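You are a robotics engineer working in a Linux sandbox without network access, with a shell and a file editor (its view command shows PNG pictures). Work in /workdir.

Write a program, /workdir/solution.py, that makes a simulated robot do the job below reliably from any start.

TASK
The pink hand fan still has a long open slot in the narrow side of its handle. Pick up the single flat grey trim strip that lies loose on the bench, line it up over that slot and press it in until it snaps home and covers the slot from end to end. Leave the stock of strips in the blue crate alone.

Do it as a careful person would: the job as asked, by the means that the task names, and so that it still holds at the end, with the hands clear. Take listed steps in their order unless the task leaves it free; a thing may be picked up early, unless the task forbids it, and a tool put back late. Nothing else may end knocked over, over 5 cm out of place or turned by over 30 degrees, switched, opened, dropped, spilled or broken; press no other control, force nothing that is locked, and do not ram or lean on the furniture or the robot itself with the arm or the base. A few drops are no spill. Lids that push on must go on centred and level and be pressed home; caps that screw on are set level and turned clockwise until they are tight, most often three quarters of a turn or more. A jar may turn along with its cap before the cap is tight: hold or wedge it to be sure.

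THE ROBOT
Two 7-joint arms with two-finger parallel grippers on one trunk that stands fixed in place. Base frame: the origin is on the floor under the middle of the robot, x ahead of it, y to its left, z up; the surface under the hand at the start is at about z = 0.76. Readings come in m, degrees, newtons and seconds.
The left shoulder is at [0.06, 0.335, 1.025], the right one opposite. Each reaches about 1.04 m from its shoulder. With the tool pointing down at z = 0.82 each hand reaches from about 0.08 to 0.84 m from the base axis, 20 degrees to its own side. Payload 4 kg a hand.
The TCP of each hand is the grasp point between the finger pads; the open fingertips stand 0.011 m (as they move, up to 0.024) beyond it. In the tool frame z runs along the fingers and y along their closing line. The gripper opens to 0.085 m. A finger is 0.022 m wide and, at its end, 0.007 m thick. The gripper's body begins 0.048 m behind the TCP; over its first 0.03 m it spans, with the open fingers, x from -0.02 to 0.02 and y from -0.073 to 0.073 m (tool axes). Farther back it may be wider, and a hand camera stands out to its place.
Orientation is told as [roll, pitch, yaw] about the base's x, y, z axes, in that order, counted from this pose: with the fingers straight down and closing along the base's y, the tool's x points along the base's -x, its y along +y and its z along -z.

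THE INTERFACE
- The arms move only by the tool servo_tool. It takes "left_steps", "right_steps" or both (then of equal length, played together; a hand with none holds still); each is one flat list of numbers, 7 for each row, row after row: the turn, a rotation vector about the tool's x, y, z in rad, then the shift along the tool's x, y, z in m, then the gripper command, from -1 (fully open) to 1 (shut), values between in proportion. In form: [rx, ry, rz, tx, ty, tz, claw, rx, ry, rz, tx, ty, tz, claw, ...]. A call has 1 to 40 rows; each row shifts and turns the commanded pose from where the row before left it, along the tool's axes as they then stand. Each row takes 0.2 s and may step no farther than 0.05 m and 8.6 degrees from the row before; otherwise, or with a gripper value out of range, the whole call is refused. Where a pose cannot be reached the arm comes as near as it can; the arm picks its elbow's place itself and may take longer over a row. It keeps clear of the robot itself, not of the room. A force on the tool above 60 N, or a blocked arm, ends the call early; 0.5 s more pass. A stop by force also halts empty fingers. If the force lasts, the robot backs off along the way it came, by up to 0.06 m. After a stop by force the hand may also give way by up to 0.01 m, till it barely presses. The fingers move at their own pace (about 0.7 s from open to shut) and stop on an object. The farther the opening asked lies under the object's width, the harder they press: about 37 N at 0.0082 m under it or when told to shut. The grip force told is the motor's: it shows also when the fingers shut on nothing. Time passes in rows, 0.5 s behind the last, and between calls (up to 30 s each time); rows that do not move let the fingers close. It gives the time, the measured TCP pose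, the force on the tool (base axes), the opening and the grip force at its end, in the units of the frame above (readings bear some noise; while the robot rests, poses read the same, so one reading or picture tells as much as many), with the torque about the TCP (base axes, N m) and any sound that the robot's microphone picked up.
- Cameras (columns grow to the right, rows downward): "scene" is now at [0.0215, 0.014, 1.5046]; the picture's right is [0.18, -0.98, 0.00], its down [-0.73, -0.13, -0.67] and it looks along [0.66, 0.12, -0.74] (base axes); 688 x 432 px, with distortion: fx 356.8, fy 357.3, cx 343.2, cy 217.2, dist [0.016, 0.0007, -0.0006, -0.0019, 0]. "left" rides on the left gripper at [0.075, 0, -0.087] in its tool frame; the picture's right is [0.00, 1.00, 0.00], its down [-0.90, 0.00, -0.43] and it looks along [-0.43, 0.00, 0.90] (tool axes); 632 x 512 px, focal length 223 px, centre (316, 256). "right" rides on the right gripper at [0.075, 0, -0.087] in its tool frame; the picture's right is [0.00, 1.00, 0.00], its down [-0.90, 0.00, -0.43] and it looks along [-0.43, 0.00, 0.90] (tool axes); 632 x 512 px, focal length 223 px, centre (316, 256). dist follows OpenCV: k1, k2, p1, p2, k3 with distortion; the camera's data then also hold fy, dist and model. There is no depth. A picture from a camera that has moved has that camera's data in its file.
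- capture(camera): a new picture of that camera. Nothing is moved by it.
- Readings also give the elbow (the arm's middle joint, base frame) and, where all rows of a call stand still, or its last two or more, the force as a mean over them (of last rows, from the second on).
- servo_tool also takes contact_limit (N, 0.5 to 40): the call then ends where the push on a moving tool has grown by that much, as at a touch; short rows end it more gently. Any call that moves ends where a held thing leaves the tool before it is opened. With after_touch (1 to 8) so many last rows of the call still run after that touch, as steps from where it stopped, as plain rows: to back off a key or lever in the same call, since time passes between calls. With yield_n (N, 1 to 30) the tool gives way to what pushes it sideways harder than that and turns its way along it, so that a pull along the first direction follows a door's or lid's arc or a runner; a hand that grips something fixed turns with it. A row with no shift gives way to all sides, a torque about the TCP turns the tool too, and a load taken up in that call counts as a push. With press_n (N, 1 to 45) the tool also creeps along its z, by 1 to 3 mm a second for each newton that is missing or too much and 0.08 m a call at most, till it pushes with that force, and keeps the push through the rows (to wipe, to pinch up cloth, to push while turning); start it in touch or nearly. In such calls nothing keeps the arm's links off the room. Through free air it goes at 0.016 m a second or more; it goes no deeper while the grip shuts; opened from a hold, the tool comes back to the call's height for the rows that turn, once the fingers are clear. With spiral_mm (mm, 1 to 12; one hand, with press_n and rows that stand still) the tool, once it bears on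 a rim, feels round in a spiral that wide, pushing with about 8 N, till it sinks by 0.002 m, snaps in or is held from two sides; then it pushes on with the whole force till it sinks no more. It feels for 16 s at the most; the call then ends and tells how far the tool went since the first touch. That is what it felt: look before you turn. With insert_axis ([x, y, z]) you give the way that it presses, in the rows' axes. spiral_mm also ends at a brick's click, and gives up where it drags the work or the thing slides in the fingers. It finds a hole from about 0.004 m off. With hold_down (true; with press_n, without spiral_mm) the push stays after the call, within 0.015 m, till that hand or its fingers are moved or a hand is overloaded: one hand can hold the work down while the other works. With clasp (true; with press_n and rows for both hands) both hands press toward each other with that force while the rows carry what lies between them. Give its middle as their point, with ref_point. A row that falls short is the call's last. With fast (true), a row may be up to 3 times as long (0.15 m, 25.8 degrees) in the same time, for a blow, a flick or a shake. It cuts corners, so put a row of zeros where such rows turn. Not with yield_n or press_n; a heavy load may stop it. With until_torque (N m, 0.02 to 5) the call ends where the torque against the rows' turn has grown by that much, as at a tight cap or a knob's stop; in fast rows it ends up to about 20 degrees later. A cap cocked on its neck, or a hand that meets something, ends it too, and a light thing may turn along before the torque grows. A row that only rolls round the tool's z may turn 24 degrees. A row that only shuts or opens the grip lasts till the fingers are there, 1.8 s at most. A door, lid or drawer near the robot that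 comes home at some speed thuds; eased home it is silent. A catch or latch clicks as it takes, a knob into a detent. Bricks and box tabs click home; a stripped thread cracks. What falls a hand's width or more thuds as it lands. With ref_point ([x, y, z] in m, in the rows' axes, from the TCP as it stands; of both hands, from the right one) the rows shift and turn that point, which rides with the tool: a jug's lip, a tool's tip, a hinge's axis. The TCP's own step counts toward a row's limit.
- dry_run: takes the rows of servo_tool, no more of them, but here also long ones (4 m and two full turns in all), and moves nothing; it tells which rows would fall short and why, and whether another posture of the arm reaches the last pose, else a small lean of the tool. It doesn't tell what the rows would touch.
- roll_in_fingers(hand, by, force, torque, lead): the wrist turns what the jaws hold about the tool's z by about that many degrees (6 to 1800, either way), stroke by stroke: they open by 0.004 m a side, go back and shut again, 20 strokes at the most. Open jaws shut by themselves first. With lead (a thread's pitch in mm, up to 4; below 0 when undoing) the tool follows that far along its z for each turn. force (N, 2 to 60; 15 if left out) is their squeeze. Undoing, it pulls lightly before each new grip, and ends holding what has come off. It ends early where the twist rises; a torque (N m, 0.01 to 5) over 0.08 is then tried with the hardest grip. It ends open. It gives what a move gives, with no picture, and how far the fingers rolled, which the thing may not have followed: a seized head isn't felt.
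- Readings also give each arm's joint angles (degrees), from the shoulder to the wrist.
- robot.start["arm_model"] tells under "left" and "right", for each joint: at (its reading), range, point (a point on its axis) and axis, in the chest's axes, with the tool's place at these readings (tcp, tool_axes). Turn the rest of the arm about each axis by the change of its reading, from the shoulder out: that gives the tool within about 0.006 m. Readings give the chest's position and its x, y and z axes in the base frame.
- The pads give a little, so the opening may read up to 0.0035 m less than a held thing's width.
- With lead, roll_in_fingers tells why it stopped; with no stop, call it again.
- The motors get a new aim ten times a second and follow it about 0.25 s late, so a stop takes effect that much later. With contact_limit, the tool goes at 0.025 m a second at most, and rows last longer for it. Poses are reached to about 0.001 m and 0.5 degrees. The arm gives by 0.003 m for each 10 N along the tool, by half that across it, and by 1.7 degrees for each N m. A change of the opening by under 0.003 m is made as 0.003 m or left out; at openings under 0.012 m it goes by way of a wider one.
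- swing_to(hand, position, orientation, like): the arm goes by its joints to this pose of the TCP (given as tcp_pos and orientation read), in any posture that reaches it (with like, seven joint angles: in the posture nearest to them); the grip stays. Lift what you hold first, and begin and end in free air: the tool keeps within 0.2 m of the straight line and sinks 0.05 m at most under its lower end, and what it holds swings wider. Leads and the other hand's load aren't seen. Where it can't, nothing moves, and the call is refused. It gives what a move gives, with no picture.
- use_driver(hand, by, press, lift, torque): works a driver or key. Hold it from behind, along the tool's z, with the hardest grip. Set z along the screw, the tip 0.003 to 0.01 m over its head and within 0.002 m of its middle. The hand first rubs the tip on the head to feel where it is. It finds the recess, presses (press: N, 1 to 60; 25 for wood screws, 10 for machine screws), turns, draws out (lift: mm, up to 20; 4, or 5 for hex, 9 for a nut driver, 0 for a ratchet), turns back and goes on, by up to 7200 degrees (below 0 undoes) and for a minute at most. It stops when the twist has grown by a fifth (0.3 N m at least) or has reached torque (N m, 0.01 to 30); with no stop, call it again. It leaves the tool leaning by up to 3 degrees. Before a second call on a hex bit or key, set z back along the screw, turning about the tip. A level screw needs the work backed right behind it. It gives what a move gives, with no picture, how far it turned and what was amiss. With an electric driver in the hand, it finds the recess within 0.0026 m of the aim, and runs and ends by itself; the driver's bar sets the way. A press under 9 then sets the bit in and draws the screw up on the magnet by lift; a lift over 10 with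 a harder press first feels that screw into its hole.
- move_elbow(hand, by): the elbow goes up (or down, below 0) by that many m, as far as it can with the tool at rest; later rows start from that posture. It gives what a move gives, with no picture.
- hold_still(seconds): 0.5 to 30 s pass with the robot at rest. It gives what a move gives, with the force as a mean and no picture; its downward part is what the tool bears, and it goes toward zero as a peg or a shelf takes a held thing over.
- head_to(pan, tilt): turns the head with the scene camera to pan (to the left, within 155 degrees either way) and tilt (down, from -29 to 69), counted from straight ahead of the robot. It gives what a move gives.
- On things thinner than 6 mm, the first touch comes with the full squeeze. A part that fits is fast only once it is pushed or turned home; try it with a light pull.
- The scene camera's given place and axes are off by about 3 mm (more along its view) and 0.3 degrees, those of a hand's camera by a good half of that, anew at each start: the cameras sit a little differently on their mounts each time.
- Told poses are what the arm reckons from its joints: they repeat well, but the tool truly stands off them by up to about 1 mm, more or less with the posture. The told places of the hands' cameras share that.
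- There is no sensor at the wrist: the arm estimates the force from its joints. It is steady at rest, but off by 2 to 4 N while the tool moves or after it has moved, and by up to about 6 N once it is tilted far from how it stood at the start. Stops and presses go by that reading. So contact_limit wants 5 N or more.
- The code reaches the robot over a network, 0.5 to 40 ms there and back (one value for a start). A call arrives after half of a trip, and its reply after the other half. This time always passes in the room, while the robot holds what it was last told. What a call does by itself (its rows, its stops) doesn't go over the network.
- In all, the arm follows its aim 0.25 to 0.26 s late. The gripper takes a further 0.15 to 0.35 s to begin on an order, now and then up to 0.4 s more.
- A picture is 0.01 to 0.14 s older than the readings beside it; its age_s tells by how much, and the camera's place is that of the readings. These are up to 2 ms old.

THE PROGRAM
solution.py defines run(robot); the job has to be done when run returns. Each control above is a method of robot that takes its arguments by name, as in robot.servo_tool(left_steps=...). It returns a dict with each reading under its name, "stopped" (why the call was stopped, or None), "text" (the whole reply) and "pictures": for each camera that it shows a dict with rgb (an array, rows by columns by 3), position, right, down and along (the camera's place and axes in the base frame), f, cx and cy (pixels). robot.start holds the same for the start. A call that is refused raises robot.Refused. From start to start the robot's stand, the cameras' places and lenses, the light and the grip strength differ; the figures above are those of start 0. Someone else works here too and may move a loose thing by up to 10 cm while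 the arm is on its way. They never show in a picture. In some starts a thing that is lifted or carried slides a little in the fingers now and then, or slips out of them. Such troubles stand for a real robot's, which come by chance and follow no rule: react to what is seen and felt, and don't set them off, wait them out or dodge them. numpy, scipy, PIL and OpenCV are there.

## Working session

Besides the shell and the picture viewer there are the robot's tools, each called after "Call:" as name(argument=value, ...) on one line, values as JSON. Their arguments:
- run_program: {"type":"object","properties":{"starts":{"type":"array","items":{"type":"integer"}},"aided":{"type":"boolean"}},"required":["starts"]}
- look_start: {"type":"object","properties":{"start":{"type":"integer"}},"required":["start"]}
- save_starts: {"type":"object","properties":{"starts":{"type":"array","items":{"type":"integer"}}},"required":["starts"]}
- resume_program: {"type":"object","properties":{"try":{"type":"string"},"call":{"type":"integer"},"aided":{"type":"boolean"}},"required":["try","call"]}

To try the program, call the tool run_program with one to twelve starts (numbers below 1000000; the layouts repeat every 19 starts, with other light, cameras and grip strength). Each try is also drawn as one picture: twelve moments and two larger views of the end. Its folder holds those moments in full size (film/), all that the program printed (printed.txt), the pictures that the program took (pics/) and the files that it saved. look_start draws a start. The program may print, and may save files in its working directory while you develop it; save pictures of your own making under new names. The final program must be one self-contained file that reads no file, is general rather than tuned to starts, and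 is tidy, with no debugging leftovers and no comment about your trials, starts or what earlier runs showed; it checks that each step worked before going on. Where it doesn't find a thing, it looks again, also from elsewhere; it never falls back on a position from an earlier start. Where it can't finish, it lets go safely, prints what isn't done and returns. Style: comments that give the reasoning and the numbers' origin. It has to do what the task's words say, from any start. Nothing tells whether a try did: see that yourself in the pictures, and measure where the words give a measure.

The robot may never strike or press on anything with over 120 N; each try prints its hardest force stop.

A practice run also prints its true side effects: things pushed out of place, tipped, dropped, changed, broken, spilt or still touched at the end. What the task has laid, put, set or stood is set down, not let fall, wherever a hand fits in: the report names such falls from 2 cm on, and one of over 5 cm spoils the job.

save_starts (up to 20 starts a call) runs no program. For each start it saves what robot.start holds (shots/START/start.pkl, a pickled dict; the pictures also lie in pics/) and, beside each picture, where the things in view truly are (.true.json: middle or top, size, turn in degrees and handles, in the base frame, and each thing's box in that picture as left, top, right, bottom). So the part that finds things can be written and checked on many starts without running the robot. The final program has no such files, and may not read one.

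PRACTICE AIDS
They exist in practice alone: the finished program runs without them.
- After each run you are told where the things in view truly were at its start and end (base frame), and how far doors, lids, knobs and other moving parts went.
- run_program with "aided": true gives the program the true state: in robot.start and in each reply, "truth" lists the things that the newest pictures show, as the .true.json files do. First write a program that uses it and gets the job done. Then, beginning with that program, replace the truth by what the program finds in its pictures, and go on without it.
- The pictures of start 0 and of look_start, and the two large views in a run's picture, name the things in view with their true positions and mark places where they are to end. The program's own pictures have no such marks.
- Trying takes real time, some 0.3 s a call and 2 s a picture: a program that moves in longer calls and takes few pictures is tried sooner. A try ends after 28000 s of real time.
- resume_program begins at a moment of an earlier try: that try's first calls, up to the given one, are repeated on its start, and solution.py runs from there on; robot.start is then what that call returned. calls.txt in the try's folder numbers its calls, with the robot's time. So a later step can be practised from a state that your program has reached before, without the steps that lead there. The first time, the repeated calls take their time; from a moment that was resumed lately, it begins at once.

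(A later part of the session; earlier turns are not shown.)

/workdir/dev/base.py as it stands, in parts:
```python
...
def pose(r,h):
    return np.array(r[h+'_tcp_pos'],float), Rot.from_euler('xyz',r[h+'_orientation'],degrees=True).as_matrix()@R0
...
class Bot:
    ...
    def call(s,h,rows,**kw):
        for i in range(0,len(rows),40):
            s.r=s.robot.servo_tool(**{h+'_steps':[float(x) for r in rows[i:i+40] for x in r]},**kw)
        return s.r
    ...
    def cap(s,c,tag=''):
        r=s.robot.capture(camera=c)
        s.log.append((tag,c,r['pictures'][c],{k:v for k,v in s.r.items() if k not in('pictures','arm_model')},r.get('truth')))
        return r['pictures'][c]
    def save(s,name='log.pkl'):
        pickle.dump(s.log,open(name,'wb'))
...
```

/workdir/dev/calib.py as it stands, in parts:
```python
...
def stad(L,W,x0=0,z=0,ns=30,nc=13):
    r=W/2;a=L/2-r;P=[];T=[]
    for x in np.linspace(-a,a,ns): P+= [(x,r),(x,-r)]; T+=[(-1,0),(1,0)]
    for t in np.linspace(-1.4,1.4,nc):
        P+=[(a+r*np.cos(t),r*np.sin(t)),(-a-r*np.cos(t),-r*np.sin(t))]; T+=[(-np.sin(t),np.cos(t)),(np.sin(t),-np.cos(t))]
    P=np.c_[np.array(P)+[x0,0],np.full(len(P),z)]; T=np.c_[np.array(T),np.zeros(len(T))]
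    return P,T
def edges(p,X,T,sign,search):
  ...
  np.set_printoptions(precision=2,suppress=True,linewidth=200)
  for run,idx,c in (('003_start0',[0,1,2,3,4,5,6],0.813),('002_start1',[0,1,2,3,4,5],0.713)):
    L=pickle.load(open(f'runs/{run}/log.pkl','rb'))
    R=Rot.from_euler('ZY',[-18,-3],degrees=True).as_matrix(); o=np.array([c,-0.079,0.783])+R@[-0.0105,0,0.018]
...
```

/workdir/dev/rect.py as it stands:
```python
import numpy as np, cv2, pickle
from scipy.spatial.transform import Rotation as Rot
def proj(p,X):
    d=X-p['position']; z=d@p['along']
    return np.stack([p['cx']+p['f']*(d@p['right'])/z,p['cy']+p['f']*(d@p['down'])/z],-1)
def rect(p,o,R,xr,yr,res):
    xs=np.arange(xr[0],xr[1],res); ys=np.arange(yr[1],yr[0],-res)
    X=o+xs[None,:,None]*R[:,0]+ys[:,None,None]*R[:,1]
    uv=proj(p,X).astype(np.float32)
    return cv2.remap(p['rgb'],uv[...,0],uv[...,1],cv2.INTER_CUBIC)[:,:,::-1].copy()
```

View /tmp/003_start0.png

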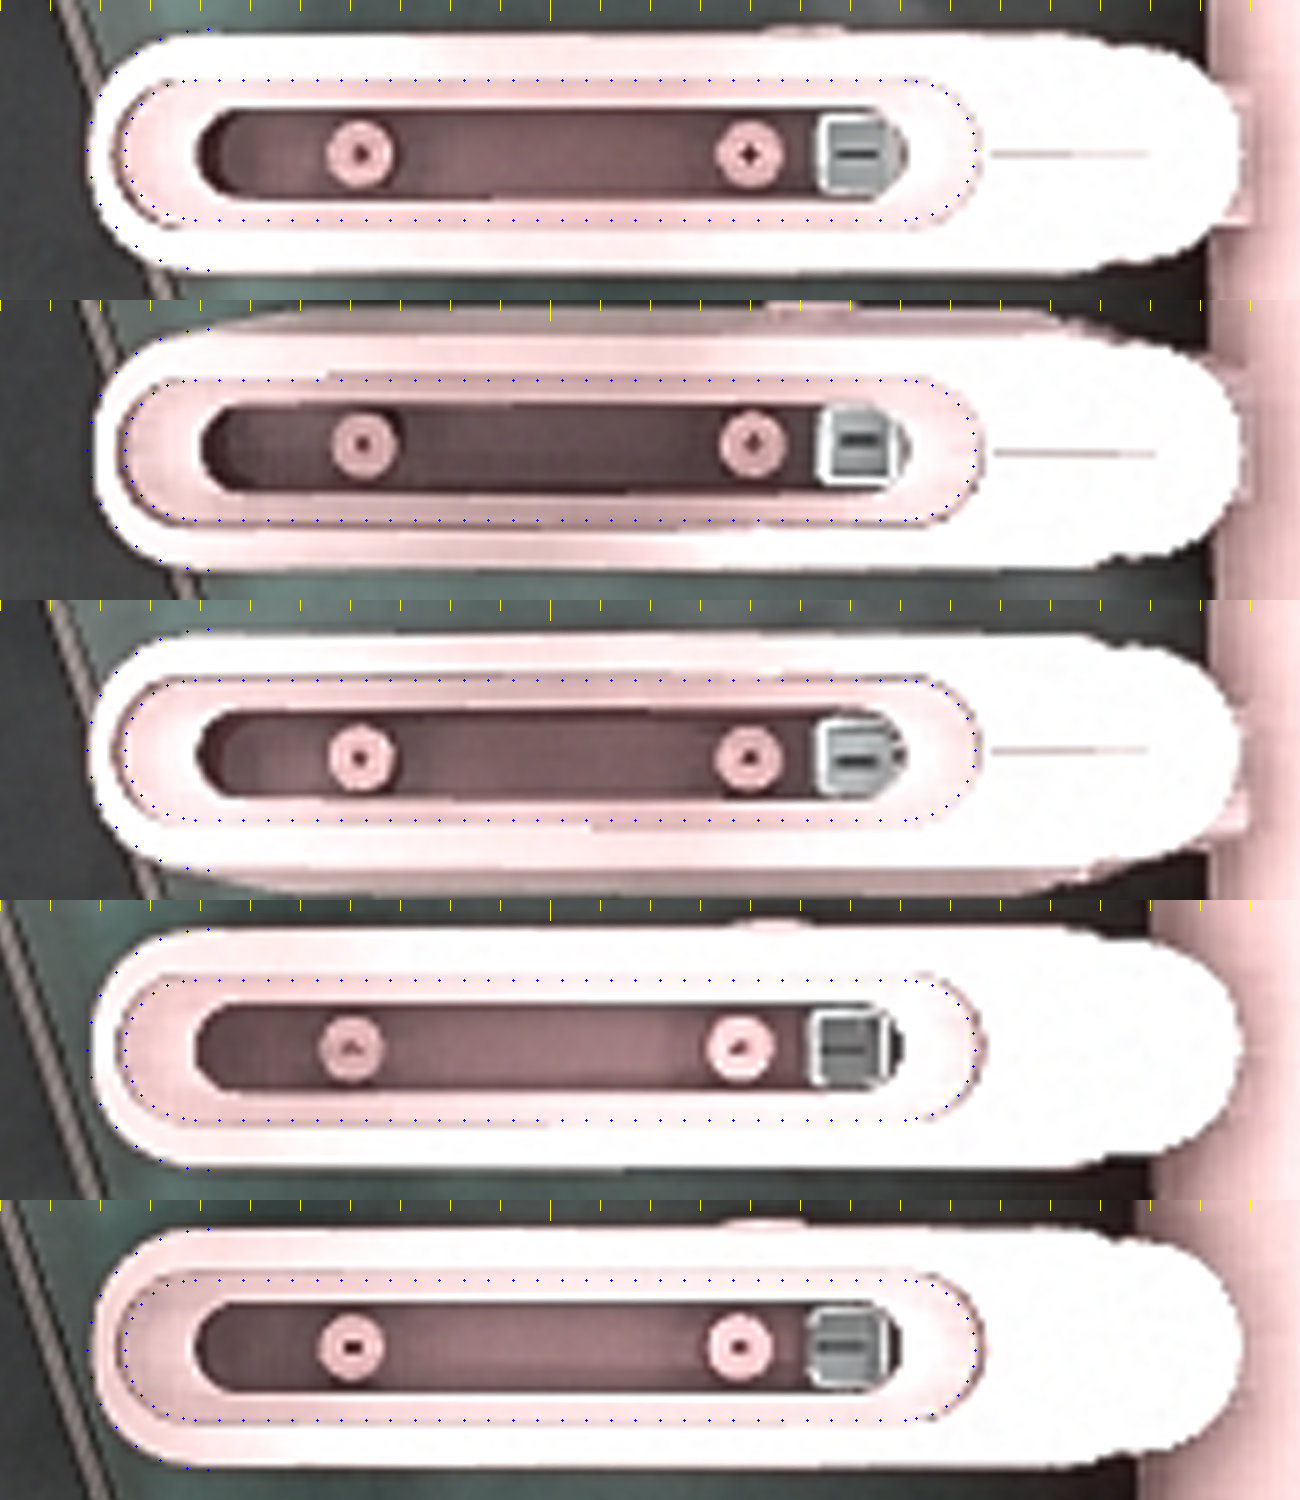

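```bash
cd /workdir; cat > dev/outline.py <<'EOF'
import sys; sys.path.insert(0,'dev')
from calib import *
np.set_printoptions(precision=2,suppress=True,linewidth=200)
for run,idx,c,dz in (('003_start0',[1,4,5],0.813,-5.3),('002_start1',[1,2],0.713,-1.6)):
  L=pickle.load(open(f'runs/{run}/log.pkl','rb'))
  for i in idx:
    p=L[i][2]
    R=Rot.from_euler('ZY',[-18,-3],degrees=True).as_matrix(); o=np.array([c,-0.079,0.783])+R@[-0.0105,0,0.018]+[0,0,dz*1e-3]
    x=np.zeros(5)
    P,T=stad(71.2,9.1)
    def W(x):
        Rx=R@Rot.from_euler('Z',x[3],degrees=True).as_matrix(); return o+x[:3]*1e-3,Rx
    for s in (4,2,1.5):
        ox,Rx=W(x); e,n,st=edges(p,ox+P@Rx.T*1e-3,T@Rx.T,1,s)
        def res(x):
            ox,Rx=W(x); return np.r_[(((proj(p,ox+P@Rx.T*1e-3)-e)*n).sum(1)+x[4])*(st>8),x[2]*3]
        x=least_squares(res,x,loss='soft_l1',f_scale=0.2).x
    ox,Rx=W(x); ox=ox+Rx[:,2]*0.002
    print(run,i,x)
    def back(e):
        d=p['along']+np.outer((e[:,0]-p['cx'])/p['f'],p['right'])+np.outer((e[:,1]-p['cy'])/p['f'],p['down'])
        t=((ox-p['position'])@Rx[:,2])/(d@Rx[:,2]); return (p['position']+d*t[:,None]-ox)@Rx*1e3
    Q,TQ=stad(115,24,x0=11.2,ns=14,nc=9)
    e,n,st=edges(p,ox+Q@Rx.T*1e-3,TQ@Rx.T,-1,4); B=back(e)
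    print(' sides',B[:28:2,0]); print('      ',B[:28:2,1]); print('      ',B[1:28:2,1])
    print(' butt r about -34.3',np.hypot(B[29::2,0]+34.3,B[29::2,1]))
    print(' nose',B[28::2,:2].T)
    # recess line (dark line): profile along the axis
    xs=np.arange(-50,50,0.05); uv=proj(p,ox+np.outer(xs,Rx[:,0])*1e-3).astype(np.float32)
    g=cv2.remap(p['rgb'][...,1].astype(np.float32),uv[None,:,0],uv[None,:,1],cv2.INTER_CUBIC)[0]
    a=(xs>-45)&(xs<-41); b=(xs>41)&(xs<45.5)
    print(' recess ends',xs[a][g[a].argmin()],xs[b][g[b].argmin()])
EOF
python3 dev/outline.py
```

```text
003_start0 1 [-0.04  0.89  0.01  0.14  0.26]
 sides [-34.29 -27.29 -20.29 -13.29  -6.29   0.71   7.7   14.7   21.7   28.7   35.7   42.7   49.7   56.69]
       [11.87 11.86 11.9  11.88 11.9  11.93 11.89 11.94 12.16 12.61 12.04 12.04 12.07 10.7 ]
       [-11.85 -11.84 -11.76 -11.7  -11.83 -11.81 -11.87 -11.93 -12.03 -11.85 -11.82 -11.87 -12.04 -10.87]
 butt r about -34.3 [11.96 12.17 12.18 11.81 11.63 11.73 12.04 12.16 11.81]
 nose [[ 58.58  62.46  65.75  68.19  68.89  68.22  65.59  62.37  58.54]
 [-10.96 -10.06  -7.63  -4.19   0.     4.21   7.5    9.91  10.75]]
 recess ends -43.30000000000038 44.59999999999462
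003_start0 4 [0.14 1.53 0.04 0.12 0.04]
 sides [-34.29 -27.29 -20.29 -13.29  -6.3    0.7    7.7   14.7   21.7   28.7   35.69  42.69  49.69  56.68]
       [11.81 11.83 11.87 11.88 11.9  11.89 11.92 11.95 12.72 12.   12.02 12.04 12.06 10.63]
       [-11.71 -11.77 -11.82 -11.86 -11.9  -11.94 -11.9  -11.91 -11.96 -11.99 -12.04 -12.08 -12.13 -10.68]
 butt r about -34.3 [11.85 12.09 11.96 11.67 11.31 11.78 12.09 12.02 11.87]
 nose [[ 58.53  62.31  65.71  68.04  69.14  68.19  65.69  62.2   58.51]
 [-10.7   -9.82  -7.59  -4.13   0.01   4.21   7.6    9.67  10.67]]
 recess ends -43.0000000000004 43.1999999999947
003_start0 5 [0.22 1.51 0.02 0.09 0.24]
 sides [-34.29 -27.29 -20.29 -13.29  -6.29   0.71   7.71  14.71  21.71  28.71  35.71  42.71  49.71  56.7 ]
       [11.75 11.82 11.8  11.83 11.88 11.9  11.89 11.95 12.74 12.01 12.05 11.73 11.95 10.65]
       [-11.79 -11.84 -11.85 -11.9  -11.89 -11.91 -11.95 -12.   -12.02 -11.98 -11.93 -12.   -11.93 -10.55]
 butt r about -34.3 [11.89 12.1  11.92 11.76 11.41 11.75 12.05 12.04 11.82]
 nose [[ 58.53  62.3   65.75  68.17  69.07  67.99  65.77  62.36  58.54]
 [-10.71  -9.8   -7.63  -4.19  -0.     4.11   7.64   9.89  10.73]]
 recess ends -43.10000000000039 42.89999999999472
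002_start1 1 [-0.97  0.02 -0.02  0.01 -0.02]
 sides [-34.3  -27.3  -20.3  -13.3   -6.3    0.7    7.71  14.72  21.71  28.71  35.71  42.72  49.71  56.67]
       [12.08 12.   12.07 12.14 11.93 11.99 12.13 12.68 12.3  12.04 12.16 12.4  12.12 10.68]
       [-11.85 -11.83 -11.91 -11.96 -12.   -11.86 -11.94 -12.05 -12.14 -12.04 -12.13 -12.18 -12.31 -10.8 ]
 butt r about -34.3 [12.04 12.41 12.55 13.27 11.25 11.79 12.26 12.11 11.94]
 nose [[ 58.44  62.15  65.53  67.88  68.42  67.84  65.54  62.13  58.37]
 [-10.74  -9.79  -7.52  -4.09   0.     4.08   7.53   9.77  10.49]]
 recess ends -42.45000000000043 42.54999999999474
002_start1 2 [-0.97 -0.39 -0.66  0.02 -0.03]
 sides [-34.31 -27.3  -20.31 -13.3   -6.31   0.69   7.7   14.71  21.7   28.7   35.7   42.7   49.69  56.64]
       [11.91 12.02 11.88 12.02 11.9  11.94 12.16 12.34 12.06 12.03 11.96 12.09 11.85 10.5 ]
       [-11.78 -11.82 -11.79 -11.88 -11.8  -11.88 -12.12 -11.89 -12.06 -12.09 -11.98 -12.14 -11.99 -10.56]
 butt r about -34.3 [11.96 12.41 13.14 14.   11.14 11.59 12.51 12.09 11.79]
 nose [[ 58.31  62.14  65.48  67.84  68.71  67.67  65.37  61.98  58.3 ]
 [-10.57  -9.87  -7.53  -4.08   0.     4.05   7.48   9.71  10.46]]
 recess ends -42.75000000000041 42.54999999999474
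```

```bash
cd /workdir; cat > dev/vis0.py <<'EOF'
from scipy.optimize import least_squares
from scipy.ndimage import gaussian_filter1d
def proj(p,X):
    d=X-p['position']; z=d@p['along']
    return np.stack([p['cx']+p['f']*(d@p['right'])/z,p['cy']+p['f']*(d@p['down'])/z],-1)
def outline(x0,x1,hw,r,z=0,step=1.5):
    P=[];T=[]
    for x in np.arange(x0+r,x1-r,step): P+=[(x,hw),(x,-hw)];T+=[(-1,0),(1,0)]
    for cx,cy,a0 in ((x1-r,hw-r,0),(x0+r,hw-r,90),(x0+r,r-hw,180),(x1-r,r-hw,270)):
        for a in np.radians(a0+np.arange(5,90,10)):
            P.append((cx+r*np.cos(a),cy+r*np.sin(a)));T.append((-np.sin(a),np.cos(a)))
    return np.c_[P,np.full(len(P),z)]*1e-3,np.c_[T,np.zeros(len(T))]
def edges(p,X,T,sign,search):
    g=p['rgb'].astype(np.float32)
    uv=proj(p,X); t=proj(p,X+1e-4*T)-uv; t/=np.linalg.norm(t,axis=1)[:,None]
    n=np.c_[-t[:,1],t[:,0]]
    s=np.arange(-search-2,search+2.01,0.25)
    prof=0
    for k in (-0.7,0,0.7):
        q=(uv[:,None]+n[:,None]*s[None,:,None]+k*t[:,None]).astype(np.float32)
        prof=prof+cv2.remap(g,q[...,0],q[...,1],cv2.INTER_CUBIC)/3
    d=gaussian_filter1d(prof,2.0,axis=1,order=1)*4
    d=d.mean(2)*sign if sign else np.sqrt((d**2).mean(2))
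    i=np.argmax(d[:,8:-8],1)+8; k=np.arange(len(i))
    a,b,c=d[k,i-1],d[k,i],d[k,i+1]
    off=s[i]+0.25*np.clip(0.5*(a-c)/np.minimum(a-2*b+c,-1e-6),-1,1)
    return uv+n*off[:,None],n,b
def fit(p,o,R,P,T,sign,sig,searches=(4,2.5,1.5)):
    x=np.zeros(6)
    def W(x): return o+R@x[:3]*1e-3,R@Rot.from_euler('ZY',x[3:5],degrees=True).as_matrix()
    for s in searches:
        ox,Rx=W(x); e,n,st=edges(p,ox+P@Rx.T,T@Rx.T,sign,s)
        def res(x):
            ox,Rx=W(x); return np.r_[(((proj(p,ox+P@Rx.T)-e)*n).sum(1)+x[5])*(st>8),0.3*x/np.array(sig)]
        x=least_squares(res,x,loss='cauchy',f_scale=0.3).x
    r=res(x)[:-6]
    return *W(x),x,np.mean((np.abs(r)<0.5)&(st>8))
SP,ST=outline(-42.5,42.5,7,7); k=np.abs(SP[:,0])>0.022; SP,ST=SP[k],ST[k]
HP,HT=outline(-45.7,80,11.95,10.5); k=((HP[:,0]>0.028)&(HP[:,0]<0.052))|((HP[:,0]<-0.038)); HP,HT=HP[k],HT[k]
a=np.radians(np.arange(-80,81,10)); HP=np.r_[HP,np.c_[58.2+10.7*np.cos(a),10.7*np.sin(a),0*a]*1e-3]; HT=np.r_[HT,np.c_[-np.sin(a),np.cos(a),0*a]]
EOF
cat dev/base.py dev/vis0.py > solution.py; cat >> solution.py <<'EOF'
np.set_printoptions(precision=2,suppress=True,linewidth=200)
def run(robot):
    b=Bot(robot); h='left'; b.g[h]=0.8
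    Rf=Rot.from_euler('ZY',[-18,-3.3],degrees=True).as_matrix(); of=np.array([0.813,-0.079,0.783])+Rf@[-0.0105,0.001,0.020]+[0,0,-0.0053]
    p,R=pose(b.r,h)
    Rs=Rf.copy(); os_=np.array([0.803,-0.075,0.809-0.0048])
    def rel(d,yaw=0,**kw):
        p,R=pose(b.r,h)
        r=b.call(h,[list(R.T@Rf[:,2]*np.radians(yaw))+list(R.T@d)+[b.g[h]]],ref_point=[-0.011,0,0.024],**kw)
        p2,R2=pose(r,h); print('  asked',Rf.T@d*1e3,yaw,'got',Rf.T@(p2-p)*1e3,np.degrees(Rf.T@Rot.from_matrix(R2@R.T).as_rotvec()),'F',r[h+'_wrist_force'])
        return p2-p
    for it in range(6):
        pic=b.cap(h,'servo')
        os_,Rs,x,q=fit(pic,os_,Rs,SP,ST,0,[5,5,3,3,2,0.5]); 
        of,Rf,x2,q2=fit(pic,of,Rf,HP,HT,-1,[5,5,0.3,3,0.1,0.5])
        e=Rf.T@(os_-of)*1e3; ang=Rot.from_matrix(Rf.T@Rs).as_euler('ZYX',degrees=True)
        print(it,'strip-fan',e,ang,'q',q,q2,'bias',x[5],x2[5],'fan move',x2[:5])
        if it==5: break
        os_=os_+rel(Rf@(np.array([0,0,3.0 if it<3 else 2.0])-e)*1e-3,-ang[0])
    b.save()
EOF
```

```text
(no output)
```

Call:
resume_program(try="004_start0", call=52, aided=true)

```text
start 0: the program ran to its end; ended at 49 s after 11 calls; force stops 0; side effects: fan is still touched; strip is still touched; picture: runs/005_start0/film.png
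truly, at the start (base frame, m): screwless hand fan middle [0.813, -0.079, 0.783], turned -18.0 degrees; trim strip middle [0.72, 0.05, 0.761], turned -90.0 degrees; charging cable middle [0.814, -0.17, 0.763]; red work block middle [0.85, -0.3, 0.775], turned -88.0 degrees
truly, at the end (base frame, m): screwless hand fan middle [0.815, -0.079, 0.783], turned -18.0 degrees; trim strip middle [0.804, -0.076, 0.804], turned -18.0 degrees; fan head middle [0.899, -0.107, 0.788], turned to 0.0 degrees (shut 0.0, open 80.0); charging cable middle [0.814, -0.17, 0.763]; charging plug middle [0.91, -0.172, 0.765], turned -91.0 degrees; phone middle [0.993, -0.174, 0.765], turned -91.0 degrees; red work block middle [0.85, -0.3, 0.775], turned -88.0 degrees; small screwdriver middle [0.891, -0.375, 0.764], turned -78.0 degrees; screw feeder middle [1.055, -0.341, 0.836], turned -90.0 degrees; driver bit middle [0.753, -0.511, 0.777], turned to -0.0 degrees (shut 0.0, open 360.0)
truly, parts that move: fan button slides from 0 (shut) to 1 (open) mm: -0 at the start, -0 to -0 on the way, -0 at the end; fan head turns from 0 (shut) to 80 (open) degrees: 0 at the start, 0 to 0 on the way, 0 at the end; driver bit turns from 0 (shut) to 360 (open) degrees: -0 at the start, -0 to -0 on the way, -0 at the end
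0 strip-fan [-0.44  0.44  8.86] [ 0.18 -4.21  0.  ] q 0.6388888888888888 0.9841269841269841 bias 0.8964301760339055 -0.1737457285755425 fan move [ 0.37  0.24  0.19  0.14 -0.  ]
  asked [ 0.44 -0.44 -5.86] -0.17714505214813575 got [ 0.63 -1.3  -3.64] [ 0.  -0.2 -0. ] F [0.8, 1.5, 2.7]
1 strip-fan [-0.82  0.09  5.03] [-0.18  0.19  0.02] q 0.7916666666666666 0.9841269841269841 bias 0.9213100941129118 -0.16857706546130732 fan move [ 1.69 -0.34 -0.3   0.12 -0.01]
  asked [ 0.82 -0.09 -2.03] 0.1778609171662851 got [ 0.44 -0.07 -0.03] [-0.   0.1  0. ] F [-1.5, 2.2, 5.5]
2 strip-fan [0.13 0.04 1.43] [-0.1  -0.03  0.02] q 0.9722222222222222 1.0 bias 1.171375173166709 -0.16408257247321456 fan move [-0.   -0.09 -0.07 -0.04 -0.01]
  asked [-0.13 -0.04  1.57] 0.09541731641183676 got [0. 0. 0.] [0. 0. 0.] F [0.4, 1.6, 3.2]
3 strip-fan [0.08 0.06 1.52] [-0.11 -0.16  0.02] q 0.9722222222222222 0.9841269841269841 bias 1.1670718303669219 -0.14859598924388867 fan move [-0.08  0.01 -0.05  0.02 -0.01]
  asked [-0.08 -0.06  0.48] 0.11023964525007876 got [ 0.03 -0.1  -0.  ] [0. 0. 0.] F [0.5, 1.5, 3.2]
4 strip-fan [0.08 0.06 1.53] [-0.11 -0.19  0.02] q 0.9722222222222222 0.9841269841269841 bias 1.1681245156472204 -0.1424988597689987 fan move [-0.    0.01 -0.01  0.01 -0.01]
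  asked [-0.08 -0.06  0.47] 0.11368943606201379 got [-0.03  0.1   0.  ] [0. 0. 0.] F [1.0, 1.3, 2.5]
5 strip-fan [0.08 0.06 1.47] [-0.1  -0.01  0.02] q 0.9722222222222222 0.9841269841269841 bias 1.1831410689697432 -0.15419154494965992 fan move [ 0.04  0.03 -0.07 -0.01 -0.01]
```

```bash
cd /workdir; cat dev/base.py dev/vis0.py > solution.py; cat >> solution.py <<'EOF'
np.set_printoptions(precision=2,suppress=True,linewidth=200)
def run(robot):
    b=Bot(robot); h='left'; b.g[h]=0.8
    Rf=Rot.from_euler('ZY',[-18,-3.3],degrees=True).as_matrix()
    def rel(d,n=1,**kw):
        p,R=pose(b.r,h); d=Rf@np.array(d)*1e-3
        r=b.call(h,[[0,0,0]+list(R.T@d/n)+[b.g[h]]]*n,**kw)
        p2,R2=pose(r,h); print('  asked',Rf.T@d*1e3,'got',Rf.T@(p2-p)*1e3,'z',p2[2],'F',r[h+'_wrist_force'],r['stopped'],{k:v for k,v in r.items() if k not in ('text','pictures','truth','stopped','t') and not k.startswith(('left','right','chest','head'))})
    b.cap(h)
    b.g[h]=0.55; rel([0,0,0]); b.cap(h)
    rel([0,0,8],2); b.g[h]=-0.2; rel([0,0,0]); b.cap(h)
    b.g[h]=1; rel([0,0,0]); b.cap(h)
    rel([0,0,-14],14,contact_limit=6); b.cap(h)
    for i in range(6):
        rel([0,0,-1],2)
    b.cap(h)
    rel([0,0,15],5); b.g[h]=-0.2; rel([0,0,0]); b.cap(h)
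    for l in b.log: print([(t['centre'],t['tilt'],t['foot_top_z']) for t in l[4] if t['name'] in('trim strip','screwless hand fan')])
    b.save()
EOF
```

```text
(no output)
```

Call:
resume_program(try="005_start0", call=63, aided=true)

```text
start 0: the program ran to its end; ended at 67 s after 20 calls; force stops 0; side effects: none; picture: runs/006_start0/film.png
truly, at the start (base frame, m): screwless hand fan middle [0.813, -0.079, 0.783], turned -18.0 degrees; trim strip middle [0.72, 0.05, 0.761], turned -90.0 degrees; charging cable middle [0.814, -0.17, 0.763]; red work block middle [0.85, -0.3, 0.775], turned -88.0 degrees
truly, at the end (base frame, m): screwless hand fan middle [0.815, -0.079, 0.783], turned -18.0 degrees; trim strip middle [0.804, -0.075, 0.802], turned -18.0 degrees; fan head middle [0.899, -0.107, 0.788], turned to 0.0 degrees (shut 0.0, open 80.0); charging cable middle [0.814, -0.17, 0.763]; charging plug middle [0.91, -0.172, 0.765], turned -91.0 degrees; phone middle [0.993, -0.174, 0.765], turned -91.0 degrees; red work block middle [0.85, -0.3, 0.775], turned -88.0 degrees; small screwdriver middle [0.891, -0.375, 0.764], turned -78.0 degrees; screw feeder middle [1.055, -0.341, 0.836], turned -90.0 degrees; driver bit middle [0.753, -0.511, 0.777], turned to -0.0 degrees (shut 0.0, open 360.0)
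truly, parts that move: fan head turns from 0 (shut) to 80 (open) degrees: 0 at the start, 0 to 0 on the way, 0 at the end; driver bit turns from 0 (shut) to 360 (open) degrees: -0 at the start, -0 to -0 on the way, -0 at the end
  asked [0. 0. 0.] got [-0.35 -1.17  0.12] z 0.8288 F [0.7, 0.3, 2.5] None {}
  asked [-0.  0.  8.] got [0.04 0.95 6.01] z 0.8348 F [1.1, 0.0, -0.8] None {}
  asked [0. 0. 0.] got [0.01 0.   0.1 ] z 0.8349 F [1.2, -0.1, -0.8] None {}
  asked [0. 0. 0.] got [0.01 0.   0.1 ] z 0.835 F [1.1, 0.0, -0.7] None {}
  asked [  0.   0. -14.] got [-0.15  0.16 -5.4 ] z 0.8296 F [0.9, -0.2, 0.7] stopped in row 13 (left hand): the force on the tool changed by as much as was asked; the commanded pose now lies on the row's line, as far along as the tool got {'stopped in row 13 (left hand)': "the force on the tool changed by as much as was asked; the commanded pose now lies on the row's line, as far along as the tool got"}
  asked [ 0. -0. -1.] got [ 0.13 -0.06 -0.01] z 0.8296 F [1.1, -0.2, 1.5] None {}
  asked [ 0. -0. -1.] got [-0.01  0.   -0.1 ] z 0.8295 F [0.7, 0.1, 2.7] None {}
  asked [ 0. -0. -1.] got [-0.01  0.   -0.1 ] z 0.8294 F [0.2, 0.4, 3.7] None {}
  asked [ 0. -0. -1.] got [ 0.09  0.03 -0.01] z 0.8294 F [-0.4, 0.7, 4.7] None {}
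  asked [ 0. -0. -1.] got [-0.01  0.   -0.1 ] z 0.8293 F [-1.0, 1.0, 5.6] None {}
  asked [ 0. -0. -1.] got [ 0.09  0.03 -0.11] z 0.8292 F [-1.5, 1.4, 6.6] None {}
  asked [-0. -0. 15.] got [-0.08 -0.09  9.12] z 0.8383 F [1.6, 0.7, -1.6] None {}
  asked [0. 0. 0.] got [ 0.04 -0.1   0.1 ] z 0.8384 F [1.6, 0.7, -1.6] None {}
[([0.815, -0.079, 0.783], 3, [0.76, 0.806]), ([0.804, -0.076, 0.804], 5, [0.799, 0.809])]
[([0.815, -0.079, 0.783], 3, [0.76, 0.806]), ([0.804, -0.076, 0.802], 3, [0.799, 0.806])]
[([0.815, -0.079, 0.783], 3, [0.76, 0.806]), ([0.804, -0.075, 0.802], 3, [0.799, 0.806])]
[([0.815, -0.079, 0.783], 3, [0.76, 0.806]), ([0.804, -0.075, 0.802], 3, [0.799, 0.806])]
[([0.815, -0.079, 0.783], 3, [0.76, 0.806]), ([0.804, -0.075, 0.802], 3, [0.799, 0.806])]
[([0.815, -0.079, 0.783], 3, [0.76, 0.806]), ([0.804, -0.076, 0.802], 3, [0.799, 0.806])]
[([0.815, -0.079, 0.783], 3, [0.76, 0.806]), ([0.804, -0.075, 0.802], 3, [0.799, 0.806])]
```

```bash
cd /workdir; python3 -c "
import pickle,cv2,numpy as np
L=pickle.load(open('runs/005_start0/log.pkl','rb'))[:1]+pickle.load(open('runs/006_start0/log.pkl','rb'))
ims=[l[2]['rgb'][:,:,::-1] for l in L]
z=lambda im: cv2.resize(im[190:400,271:361],None,fx=3.8,fy=3.8,interpolation=cv2.INTER_CUBIC)
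cv2.imwrite('/tmp/a.png',np.vstack([np.hstack([z(ims[i]) for i in (0,1,2,3)]),np.hstack([z(ims[i]) for i in (4,5,6,7)])]))
"; cat runs/006_start0/calls.txt | tail -22
```

```text
62 49.0 s servo_tool
63 49.0 s capture
64 49.1 s capture
65 50.5 s servo_tool
66 50.5 s capture
67 51.6 s servo_tool
68 53.4 s servo_tool
69 53.4 s capture
70 54.9 s servo_tool
71 55.0 s capture
72 58.2 s servo_tool
73 58.2 s capture
74 59.1 s servo_tool
75 60.1 s servo_tool
76 61.0 s servo_tool
77 61.9 s servo_tool
78 62.9 s servo_tool
79 63.8 s servo_tool
80 63.8 s capture
81 65.4 s servo_tool
82 66.9 s servo_tool
83 67.0 s capture
```

View /tmp/a.png

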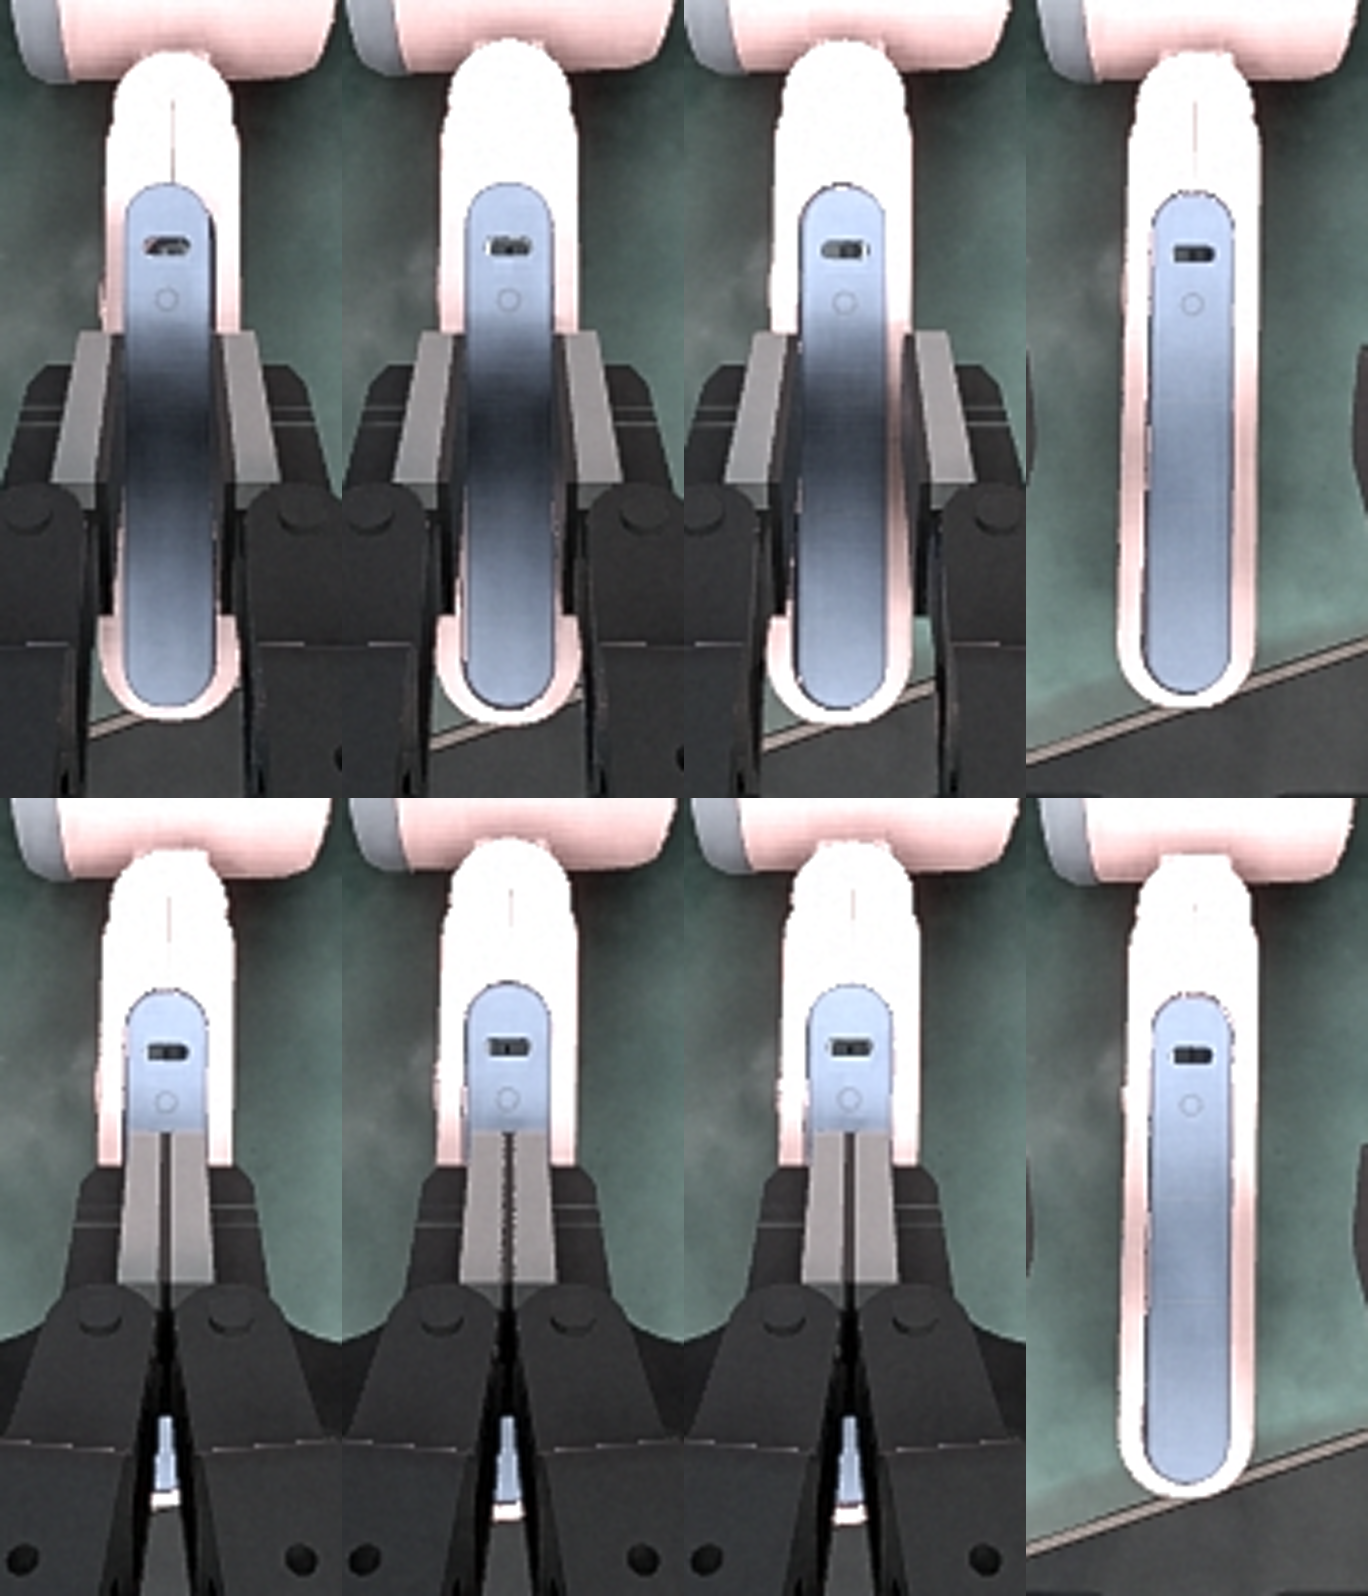

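```bash
cd /workdir; cat dev/base.py dev/vis0.py > solution.py; cat >> solution.py <<'EOF'
np.set_printoptions(precision=2,suppress=True,linewidth=200)
def run(robot):
    b=Bot(robot); h='left'; b.g[h]=1
    b.r=robot.hold_still(seconds=0.5)
    Rf=Rot.from_euler('ZY',[-18,-3.3],degrees=True).as_matrix()
    def rel(d,n=1,**kw):
        p,R=pose(b.r,h); d=Rf@np.array(d)*1e-3
        r=b.call(h,[[0,0,0]+list(R.T@d/n)+[b.g[h]]]*n,**kw)
        p2,R2=pose(r,h); print(r['t'],'asked',Rf.T@d*1e3,'got',Rf.T@(p2-p)*1e3,'z',p2[2],r[h+'_orientation'],'F',r[h+'_wrist_force'],r['stopped'],{k:v for k,v in r.items() if k not in ('text','pictures','truth','stopped','t') and not k.startswith(('left','right','chest','head'))})
    for f in (10,14,18,22,26,30,35):
        p,R=pose(b.r,h)
        rel([0,0,0],8,press_n=f,insert_axis=[float(x) for x in R.T@[0,0,-1]],hold_down=True)
        b.cap(h)
    print(b.r['text'])
    rel([0,0,35],8); b.g[h]=-0.2; rel([0,0,0]); b.cap(h)
    for l in b.log: print([(t['centre'],t['tilt'],t['foot_top_z']) for t in l[4] if t['name'] in('trim strip','screwless hand fan')])
    b.save()
EOF
```

```text
(no output)
```

Call:
resume_program(try="006_start0", call=80, aided=true)

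```text
start 0: the program ran to its end; ended at 84 s after 18 calls; force stops 0; side effects: none; picture: runs/007_start0/film.png
truly, at the start (base frame, m): screwless hand fan middle [0.813, -0.079, 0.783], turned -18.0 degrees; trim strip middle [0.72, 0.05, 0.761], turned -90.0 degrees; charging cable middle [0.814, -0.17, 0.763]; red work block middle [0.85, -0.3, 0.775], turned -88.0 degrees
truly, at the end (base frame, m): screwless hand fan middle [0.817, -0.08, 0.783], turned -18.0 degrees; trim strip middle [0.806, -0.077, 0.801], turned -17.0 degrees; fan head middle [0.901, -0.108, 0.788], turned to 0.4 degrees (shut 0.0, open 80.0); charging cable middle [0.814, -0.17, 0.763]; charging plug middle [0.91, -0.172, 0.765], turned -91.0 degrees; phone middle [0.993, -0.174, 0.765], turned -91.0 degrees; red work block middle [0.85, -0.3, 0.775], turned -88.0 degrees; small screwdriver middle [0.891, -0.375, 0.764], turned -78.0 degrees; screw feeder middle [1.055, -0.341, 0.836], turned -90.0 degrees; driver bit middle [0.753, -0.511, 0.777], turned to -0.0 degrees (shut 0.0, open 360.0)
truly, parts that move: fan head turns from 0 (shut) to 80 (open) degrees: 0 at the start, 0 to 0.4 on the way, 0.4 at the end; driver bit turns from 0 (shut) to 360 (open) degrees: -0 at the start, -0 to -0 on the way, -0 at the end
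 [-3.8, 2.6, 10.4] None {}
69.2 asked [0. 0. 0.] got [ 0.05 -0.19 -0.2 ] z 0.8288 [0.2, 35.8, 162.9] F [-4.1, 3.2, 13.8] None {}
71.4 asked [0. 0. 0.] got [ 0.21 -0.03 -0.11] z 0.8287 [0.3, 36.1, 162.9] F [-5.8, 3.8, 18.1] None {}
73.5 asked [0. 0. 0.] got [-0.1  -0.22 -1.2 ] z 0.8275 [0.2, 36.1, 162.9] F [-8.9, 6.3, 22.4] None {'heard': 'snap'}
75.7 asked [0. 0. 0.] got [ 0.34 -0.1  -0.12] z 0.8274 [0.3, 36.4, 163.0] F [-11.1, 7.0, 26.6] None {}
77.9 asked [0. 0. 0.] got [ 0.59  0.09 -0.13] z 0.8273 [0.3, 36.7, 163.0] F [-11.6, 7.9, 30.0] None {}
80.1 asked [0. 0. 0.] got [ 0.44 -0.07 -0.03] z 0.8273 [0.5, 36.9, 163.0] F [-14.0, 8.8, 35.2] None {}
t: 80.1
left_tcp_pos: [0.8015, -0.076, 0.8273]
left_orientation: [0.5, 36.9, 163.0]
left_wrist_force: [-14.0, 8.8, 35.2]
left_mean force: [-13.83, 8.76, 34.15]
left_still pressing with: 35
left_ft_torque: [-0.08, 0.43, 0.09]
left_grip_width: 0.0
left_grasp_force: 26.6
left_joint angles: [37.3, 64.7, 15.5, 50.7, -7.5, 29.7, -12.6]
left_elbow: [0.367, 0.104, 1.203]
right_tcp_pos: [0.3986, -0.4193, 1.0509]
right_orientation: [0.0, 0.0, 0.0]
right_wrist_force: [0.1, -0.3, -1.2]
right_mean force: [0.06, -0.27, -1.24]
right_ft_torque: [0.03, -0.07, -0.11]
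right_grip_width: 0.0852
right_grasp_force: 0.2
right_joint angles: [-69.6, 18.1, -71.1, 97.2, 17.5, 77.4, 175.4]
right_elbow: [0.094, -0.4501, 1.4271]
left joints allow a turn about the tool's z of: [220.0, -190.0]
chest position: [-0.0011, 0.0003, 1.0248]
chest axes: [[1.0, 0.0, 0.0013], [0.0, 1.0, -0.0003], [-0.0013, 0.0003, 1.0]]
head pan, tilt: [10.2, 48.1]
82.2 asked [-0.  0. 35.] got [-1.43 -0.27  1.08] z 0.8283 [0.2, 35.6, 162.9] F [3.0, -0.7, 2.9] None {}
84.2 asked [0. 0. 0.] got [-0.27  0.13 -0.38] z 0.8279 [0.2, 35.7, 162.9] F [0.6, -0.4, -1.3] None {}
[([0.815, -0.079, 0.783], 3, [0.76, 0.806]), ([0.805, -0.076, 0.802], 3, [0.799, 0.806])]
[([0.815, -0.079, 0.783], 3, [0.76, 0.806]), ([0.805, -0.076, 0.802], 3, [0.799, 0.806])]
[([0.815, -0.079, 0.783], 3, [0.76, 0.806]), ([0.805, -0.076, 0.802], 3, [0.799, 0.806])]
[([0.815, -0.079, 0.783], 3, [0.76, 0.806]), ([0.805, -0.076, 0.801], 3, [0.798, 0.805])]
[([0.816, -0.08, 0.783], 3, [0.76, 0.806]), ([0.805, -0.076, 0.801], 3, [0.798, 0.805])]
[([0.816, -0.08, 0.783], 3, [0.76, 0.806]), ([0.806, -0.076, 0.801], 3, [0.798, 0.805])]
[([0.817, -0.08, 0.783], 3, [0.76, 0.806]), ([0.806, -0.077, 0.801], 3, [0.798, 0.805])]
[([0.817, -0.08, 0.783], 3, [0.76, 0.806]), ([0.806, -0.077, 0.801], 3, [0.798, 0.805])]
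```

```bash
cd /workdir; python3 -c "
import pickle,cv2,numpy as np
L=pickle.load(open('runs/004_start0/log.pkl','rb'))[2:3]+pickle.load(open('runs/005_start0/log.pkl','rb'))[:1]+[pickle.load(open('runs/006_start0/log.pkl','rb'))[i] for i in (0,2)]
ims=[l[2]['rgb'].astype(np.float32) for l in L]
z=lambda im: cv2.resize(im[210:390,281:351],None,fx=4,fy=4,interpolation=cv2.INTER_CUBIC)
a=[z(np.clip((im[...,2]-im[...,0])*3+80,0,255)) for im in ims]
cv2.imwrite('/tmp/a.png',np.hstack(a))
np.set_printoptions(linewidth=200)
for im in ims: print(im[262,299:310].T.astype(int))
"
cat dev/base.py dev/vis0.py > solution.py; cat >> solution.py <<'EOF'
np.set_printoptions(precision=2,suppress=True,linewidth=200)
def run(robot):
    b=Bot(robot); h='left'; b.g[h]=1
    Rf=Rot.from_euler('ZY',[-18,-3.3],degrees=True).as_matrix()
    def rel(d,n=1,**kw):
        p,R=pose(b.r,h); d=Rf@np.array(d)*1e-3
        r=b.call(h,[[0,0,0]+list(R.T@d/n)+[b.g[h]]]*n,**kw)
        p2,R2=pose(r,h); print('asked',Rf.T@d*1e3,'got',Rf.T@(p2-p)*1e3,'F',r[h+'_wrist_force'],r.get('heard'))
    rel([0,0,15],3)
    for d in ([0,.3,0],)*3+([0,-.3,0],)*4+([.3,0,0],)*3+([-.3,0,0],)*3+([0,0,-.5],)*5: rel(d)
    for x in (28,-56):
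        rel([x,0,0],3); rel([0,0,-20],20,contact_limit=5)
        for k in range(3): rel([-0.8,0,-8],8)
        rel([2.4,0,40],12)
EOF
```

```text
[[ 46  43  40  39 140 182 196 193 191 188 188]
 [ 50  46  43  46 153 199 216 211 209 206 206]
 [ 49  47  48  59 175 229 247 242 240 237 237]]
[[209 212 217 213 187 165 184 179 178 178 177]
 [183 183 190 190 178 172 198 196 195 195 194]
 [185 185 191 197 192 195 227 226 226 226 224]]
[[254 255 255 255 156 162 187 181 184 184 183]
 [243 247 247 252 157 171 201 197 200 200 199]
 [245 248 250 255 172 194 229 226 228 229 229]]
[[255 255 255 255 216 163 208 197 195 197 196]
 [254 254 253 255 207 165 220 213 213 215 214]
 [255 255 253 255 217 186 251 246 246 247 247]][ WARN:0@0.034] global loadsave.cpp:1063 imwrite_ Unsupported depth image for selected encoder is fallbacked to CV_8U.
```

Call:
resume_program(try="007_start0", call=98, aided=true)

```text
start 0: the program ran to its end; ended at 128 s after 31 calls; force stops 0; side effects: none; picture: runs/008_start0/film.png
truly, at the start (base frame, m): screwless hand fan middle [0.813, -0.079, 0.783], turned -18.0 degrees; trim strip middle [0.72, 0.05, 0.761], turned -90.0 degrees; charging cable middle [0.814, -0.17, 0.763]; red work block middle [0.85, -0.3, 0.775], turned -88.0 degrees
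truly, at the end (base frame, m): screwless hand fan middle [0.818, -0.081, 0.783], turned -18.0 degrees; trim strip middle [0.808, -0.078, 0.801], turned -17.0 degrees; charging cable middle [0.814, -0.17, 0.763]; fan head middle [0.902, -0.109, 0.788], turned to 0.5 degrees (shut 0.0, open 80.0); charging plug middle [0.91, -0.172, 0.765], turned -91.0 degrees; red work block middle [0.85, -0.3, 0.775], turned -88.0 degrees; phone middle [0.993, -0.174, 0.765], turned -91.0 degrees; small screwdriver middle [0.891, -0.375, 0.764], turned -78.0 degrees; screw feeder middle [1.055, -0.341, 0.836], turned -90.0 degrees; driver bit middle [0.753, -0.511, 0.777], turned to -0.0 degrees (shut 0.0, open 360.0)
truly, parts that move: fan head turns from 0 (shut) to 80 (open) degrees: 0 at the start, 0 to 0.5 on the way, 0.5 at the end; driver bit turns from 0 (shut) to 360 (open) degrees: -0 at the start, -0 to -0 on the way, -0 at the end
asked [-0. -0. 15.] got [-2.01  0.72 11.13] F [0.8, -0.6, -2.3] None
asked [ 0.   0.3 -0. ] got [ 0.12 -0.06 -0.11] F [0.9, -0.6, -2.2] None
asked [ 0.   0.3 -0. ] got [0. 0. 0.] F [0.9, -0.7, -2.3] None
asked [ 0.   0.3 -0. ] got [0. 0. 0.] F [0.9, -0.7, -2.2] None
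asked [-0.  -0.3  0. ] got [0. 0. 0.] F [0.8, -0.7, -2.2] None
asked [-0.  -0.3  0. ] got [0. 0. 0.] F [0.8, -0.6, -2.2] None
asked [-0.  -0.3  0. ] got [0. 0. 0.] F [0.9, -0.7, -2.2] None
asked [-0.  -0.3  0. ] got [ 0.26 -0.35  0.69] F [1.1, -0.6, -1.6] None
asked [ 0.3  0.  -0. ] got [-0.03  0.1   0.  ] F [1.1, -0.6, -1.6] None
asked [ 0.3  0.  -0. ] got [0. 0. 0.] F [1.0, -0.6, -1.6] None
asked [ 0.3  0.  -0. ] got [ 1.54 -0.55 -0.09] F [1.0, -0.5, -1.2] None
asked [-0.3 -0.   0. ] got [-0.14  0.06 -0.19] F [1.0, -0.5, -1.2] None
asked [-0.3 -0.   0. ] got [-1.52  0.45 -0.01] F [1.9, -0.7, -0.8] None
asked [-0.3 -0.   0. ] got [ 0.24 -0.03  0.39] F [2.0, -0.7, -0.8] None
asked [ 0.  -0.  -0.5] got [-0.01  0.   -0.1 ] F [2.0, -0.7, -0.8] None
asked [ 0.  -0.  -0.5] got [-0.52  0.07 -1.27] F [1.8, -0.9, -0.6] None
asked [ 0.  -0.  -0.5] got [ 0.13 -0.06  0.09] F [1.9, -0.9, -0.5] None
asked [ 0.  -0.  -0.5] got [ 0.11  0.16 -0.91] F [1.8, -1.0, -0.2] None
asked [ 0.  -0.  -0.5] got [0. 0. 0.] F [1.8, -0.9, -0.3] None
asked [28.  0. -0.] got [27.74 -0.24 -0.6 ] F [0.4, -0.1, 0.0] None
asked [  0.   0. -20.] got [-0.12 -0.19 -8.61] F [1.2, 0.8, 1.8] None
asked [-0.8 -0.  -8. ] got [-0.03  0.   -0.5 ] F [-2.6, 3.0, 9.1] None
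asked [-0.8 -0.  -8. ] got [ 0.81  0.06 -0.25] F [-4.3, 4.0, 15.7] None
asked [-0.8 -0.  -8. ] got [ 0.02 -0.1  -0.2 ] F [-8.3, 6.3, 21.9] None
asked [ 2.4  0.  40. ] got [ 0.7   0.22 16.99] F [0.4, 0.2, 0.1] None
asked [-56.  -0.   0.] got [-55.67  -1.13  -0.1 ] F [-0.4, -0.4, -0.1] None
asked [  0.   0. -20.] got [  0.48   0.87 -15.95] F [-0.8, 1.3, 3.4] None
asked [-0.8 -0.  -8. ] got [ 0.13 -0.16 -0.51] F [-4.8, 3.8, 11.5] None
asked [-0.8 -0.  -8. ] got [ 0.1  -0.06 -0.41] F [-7.6, 5.4, 18.9] None
asked [-0.8 -0.  -8. ] got [ 0.62 -0.32 -0.24] F [-9.5, 7.2, 25.1] None
asked [ 2.4  0.  40. ] got [ 0.04  0.39 13.82] F [0.2, 0.9, -1.4] None
```

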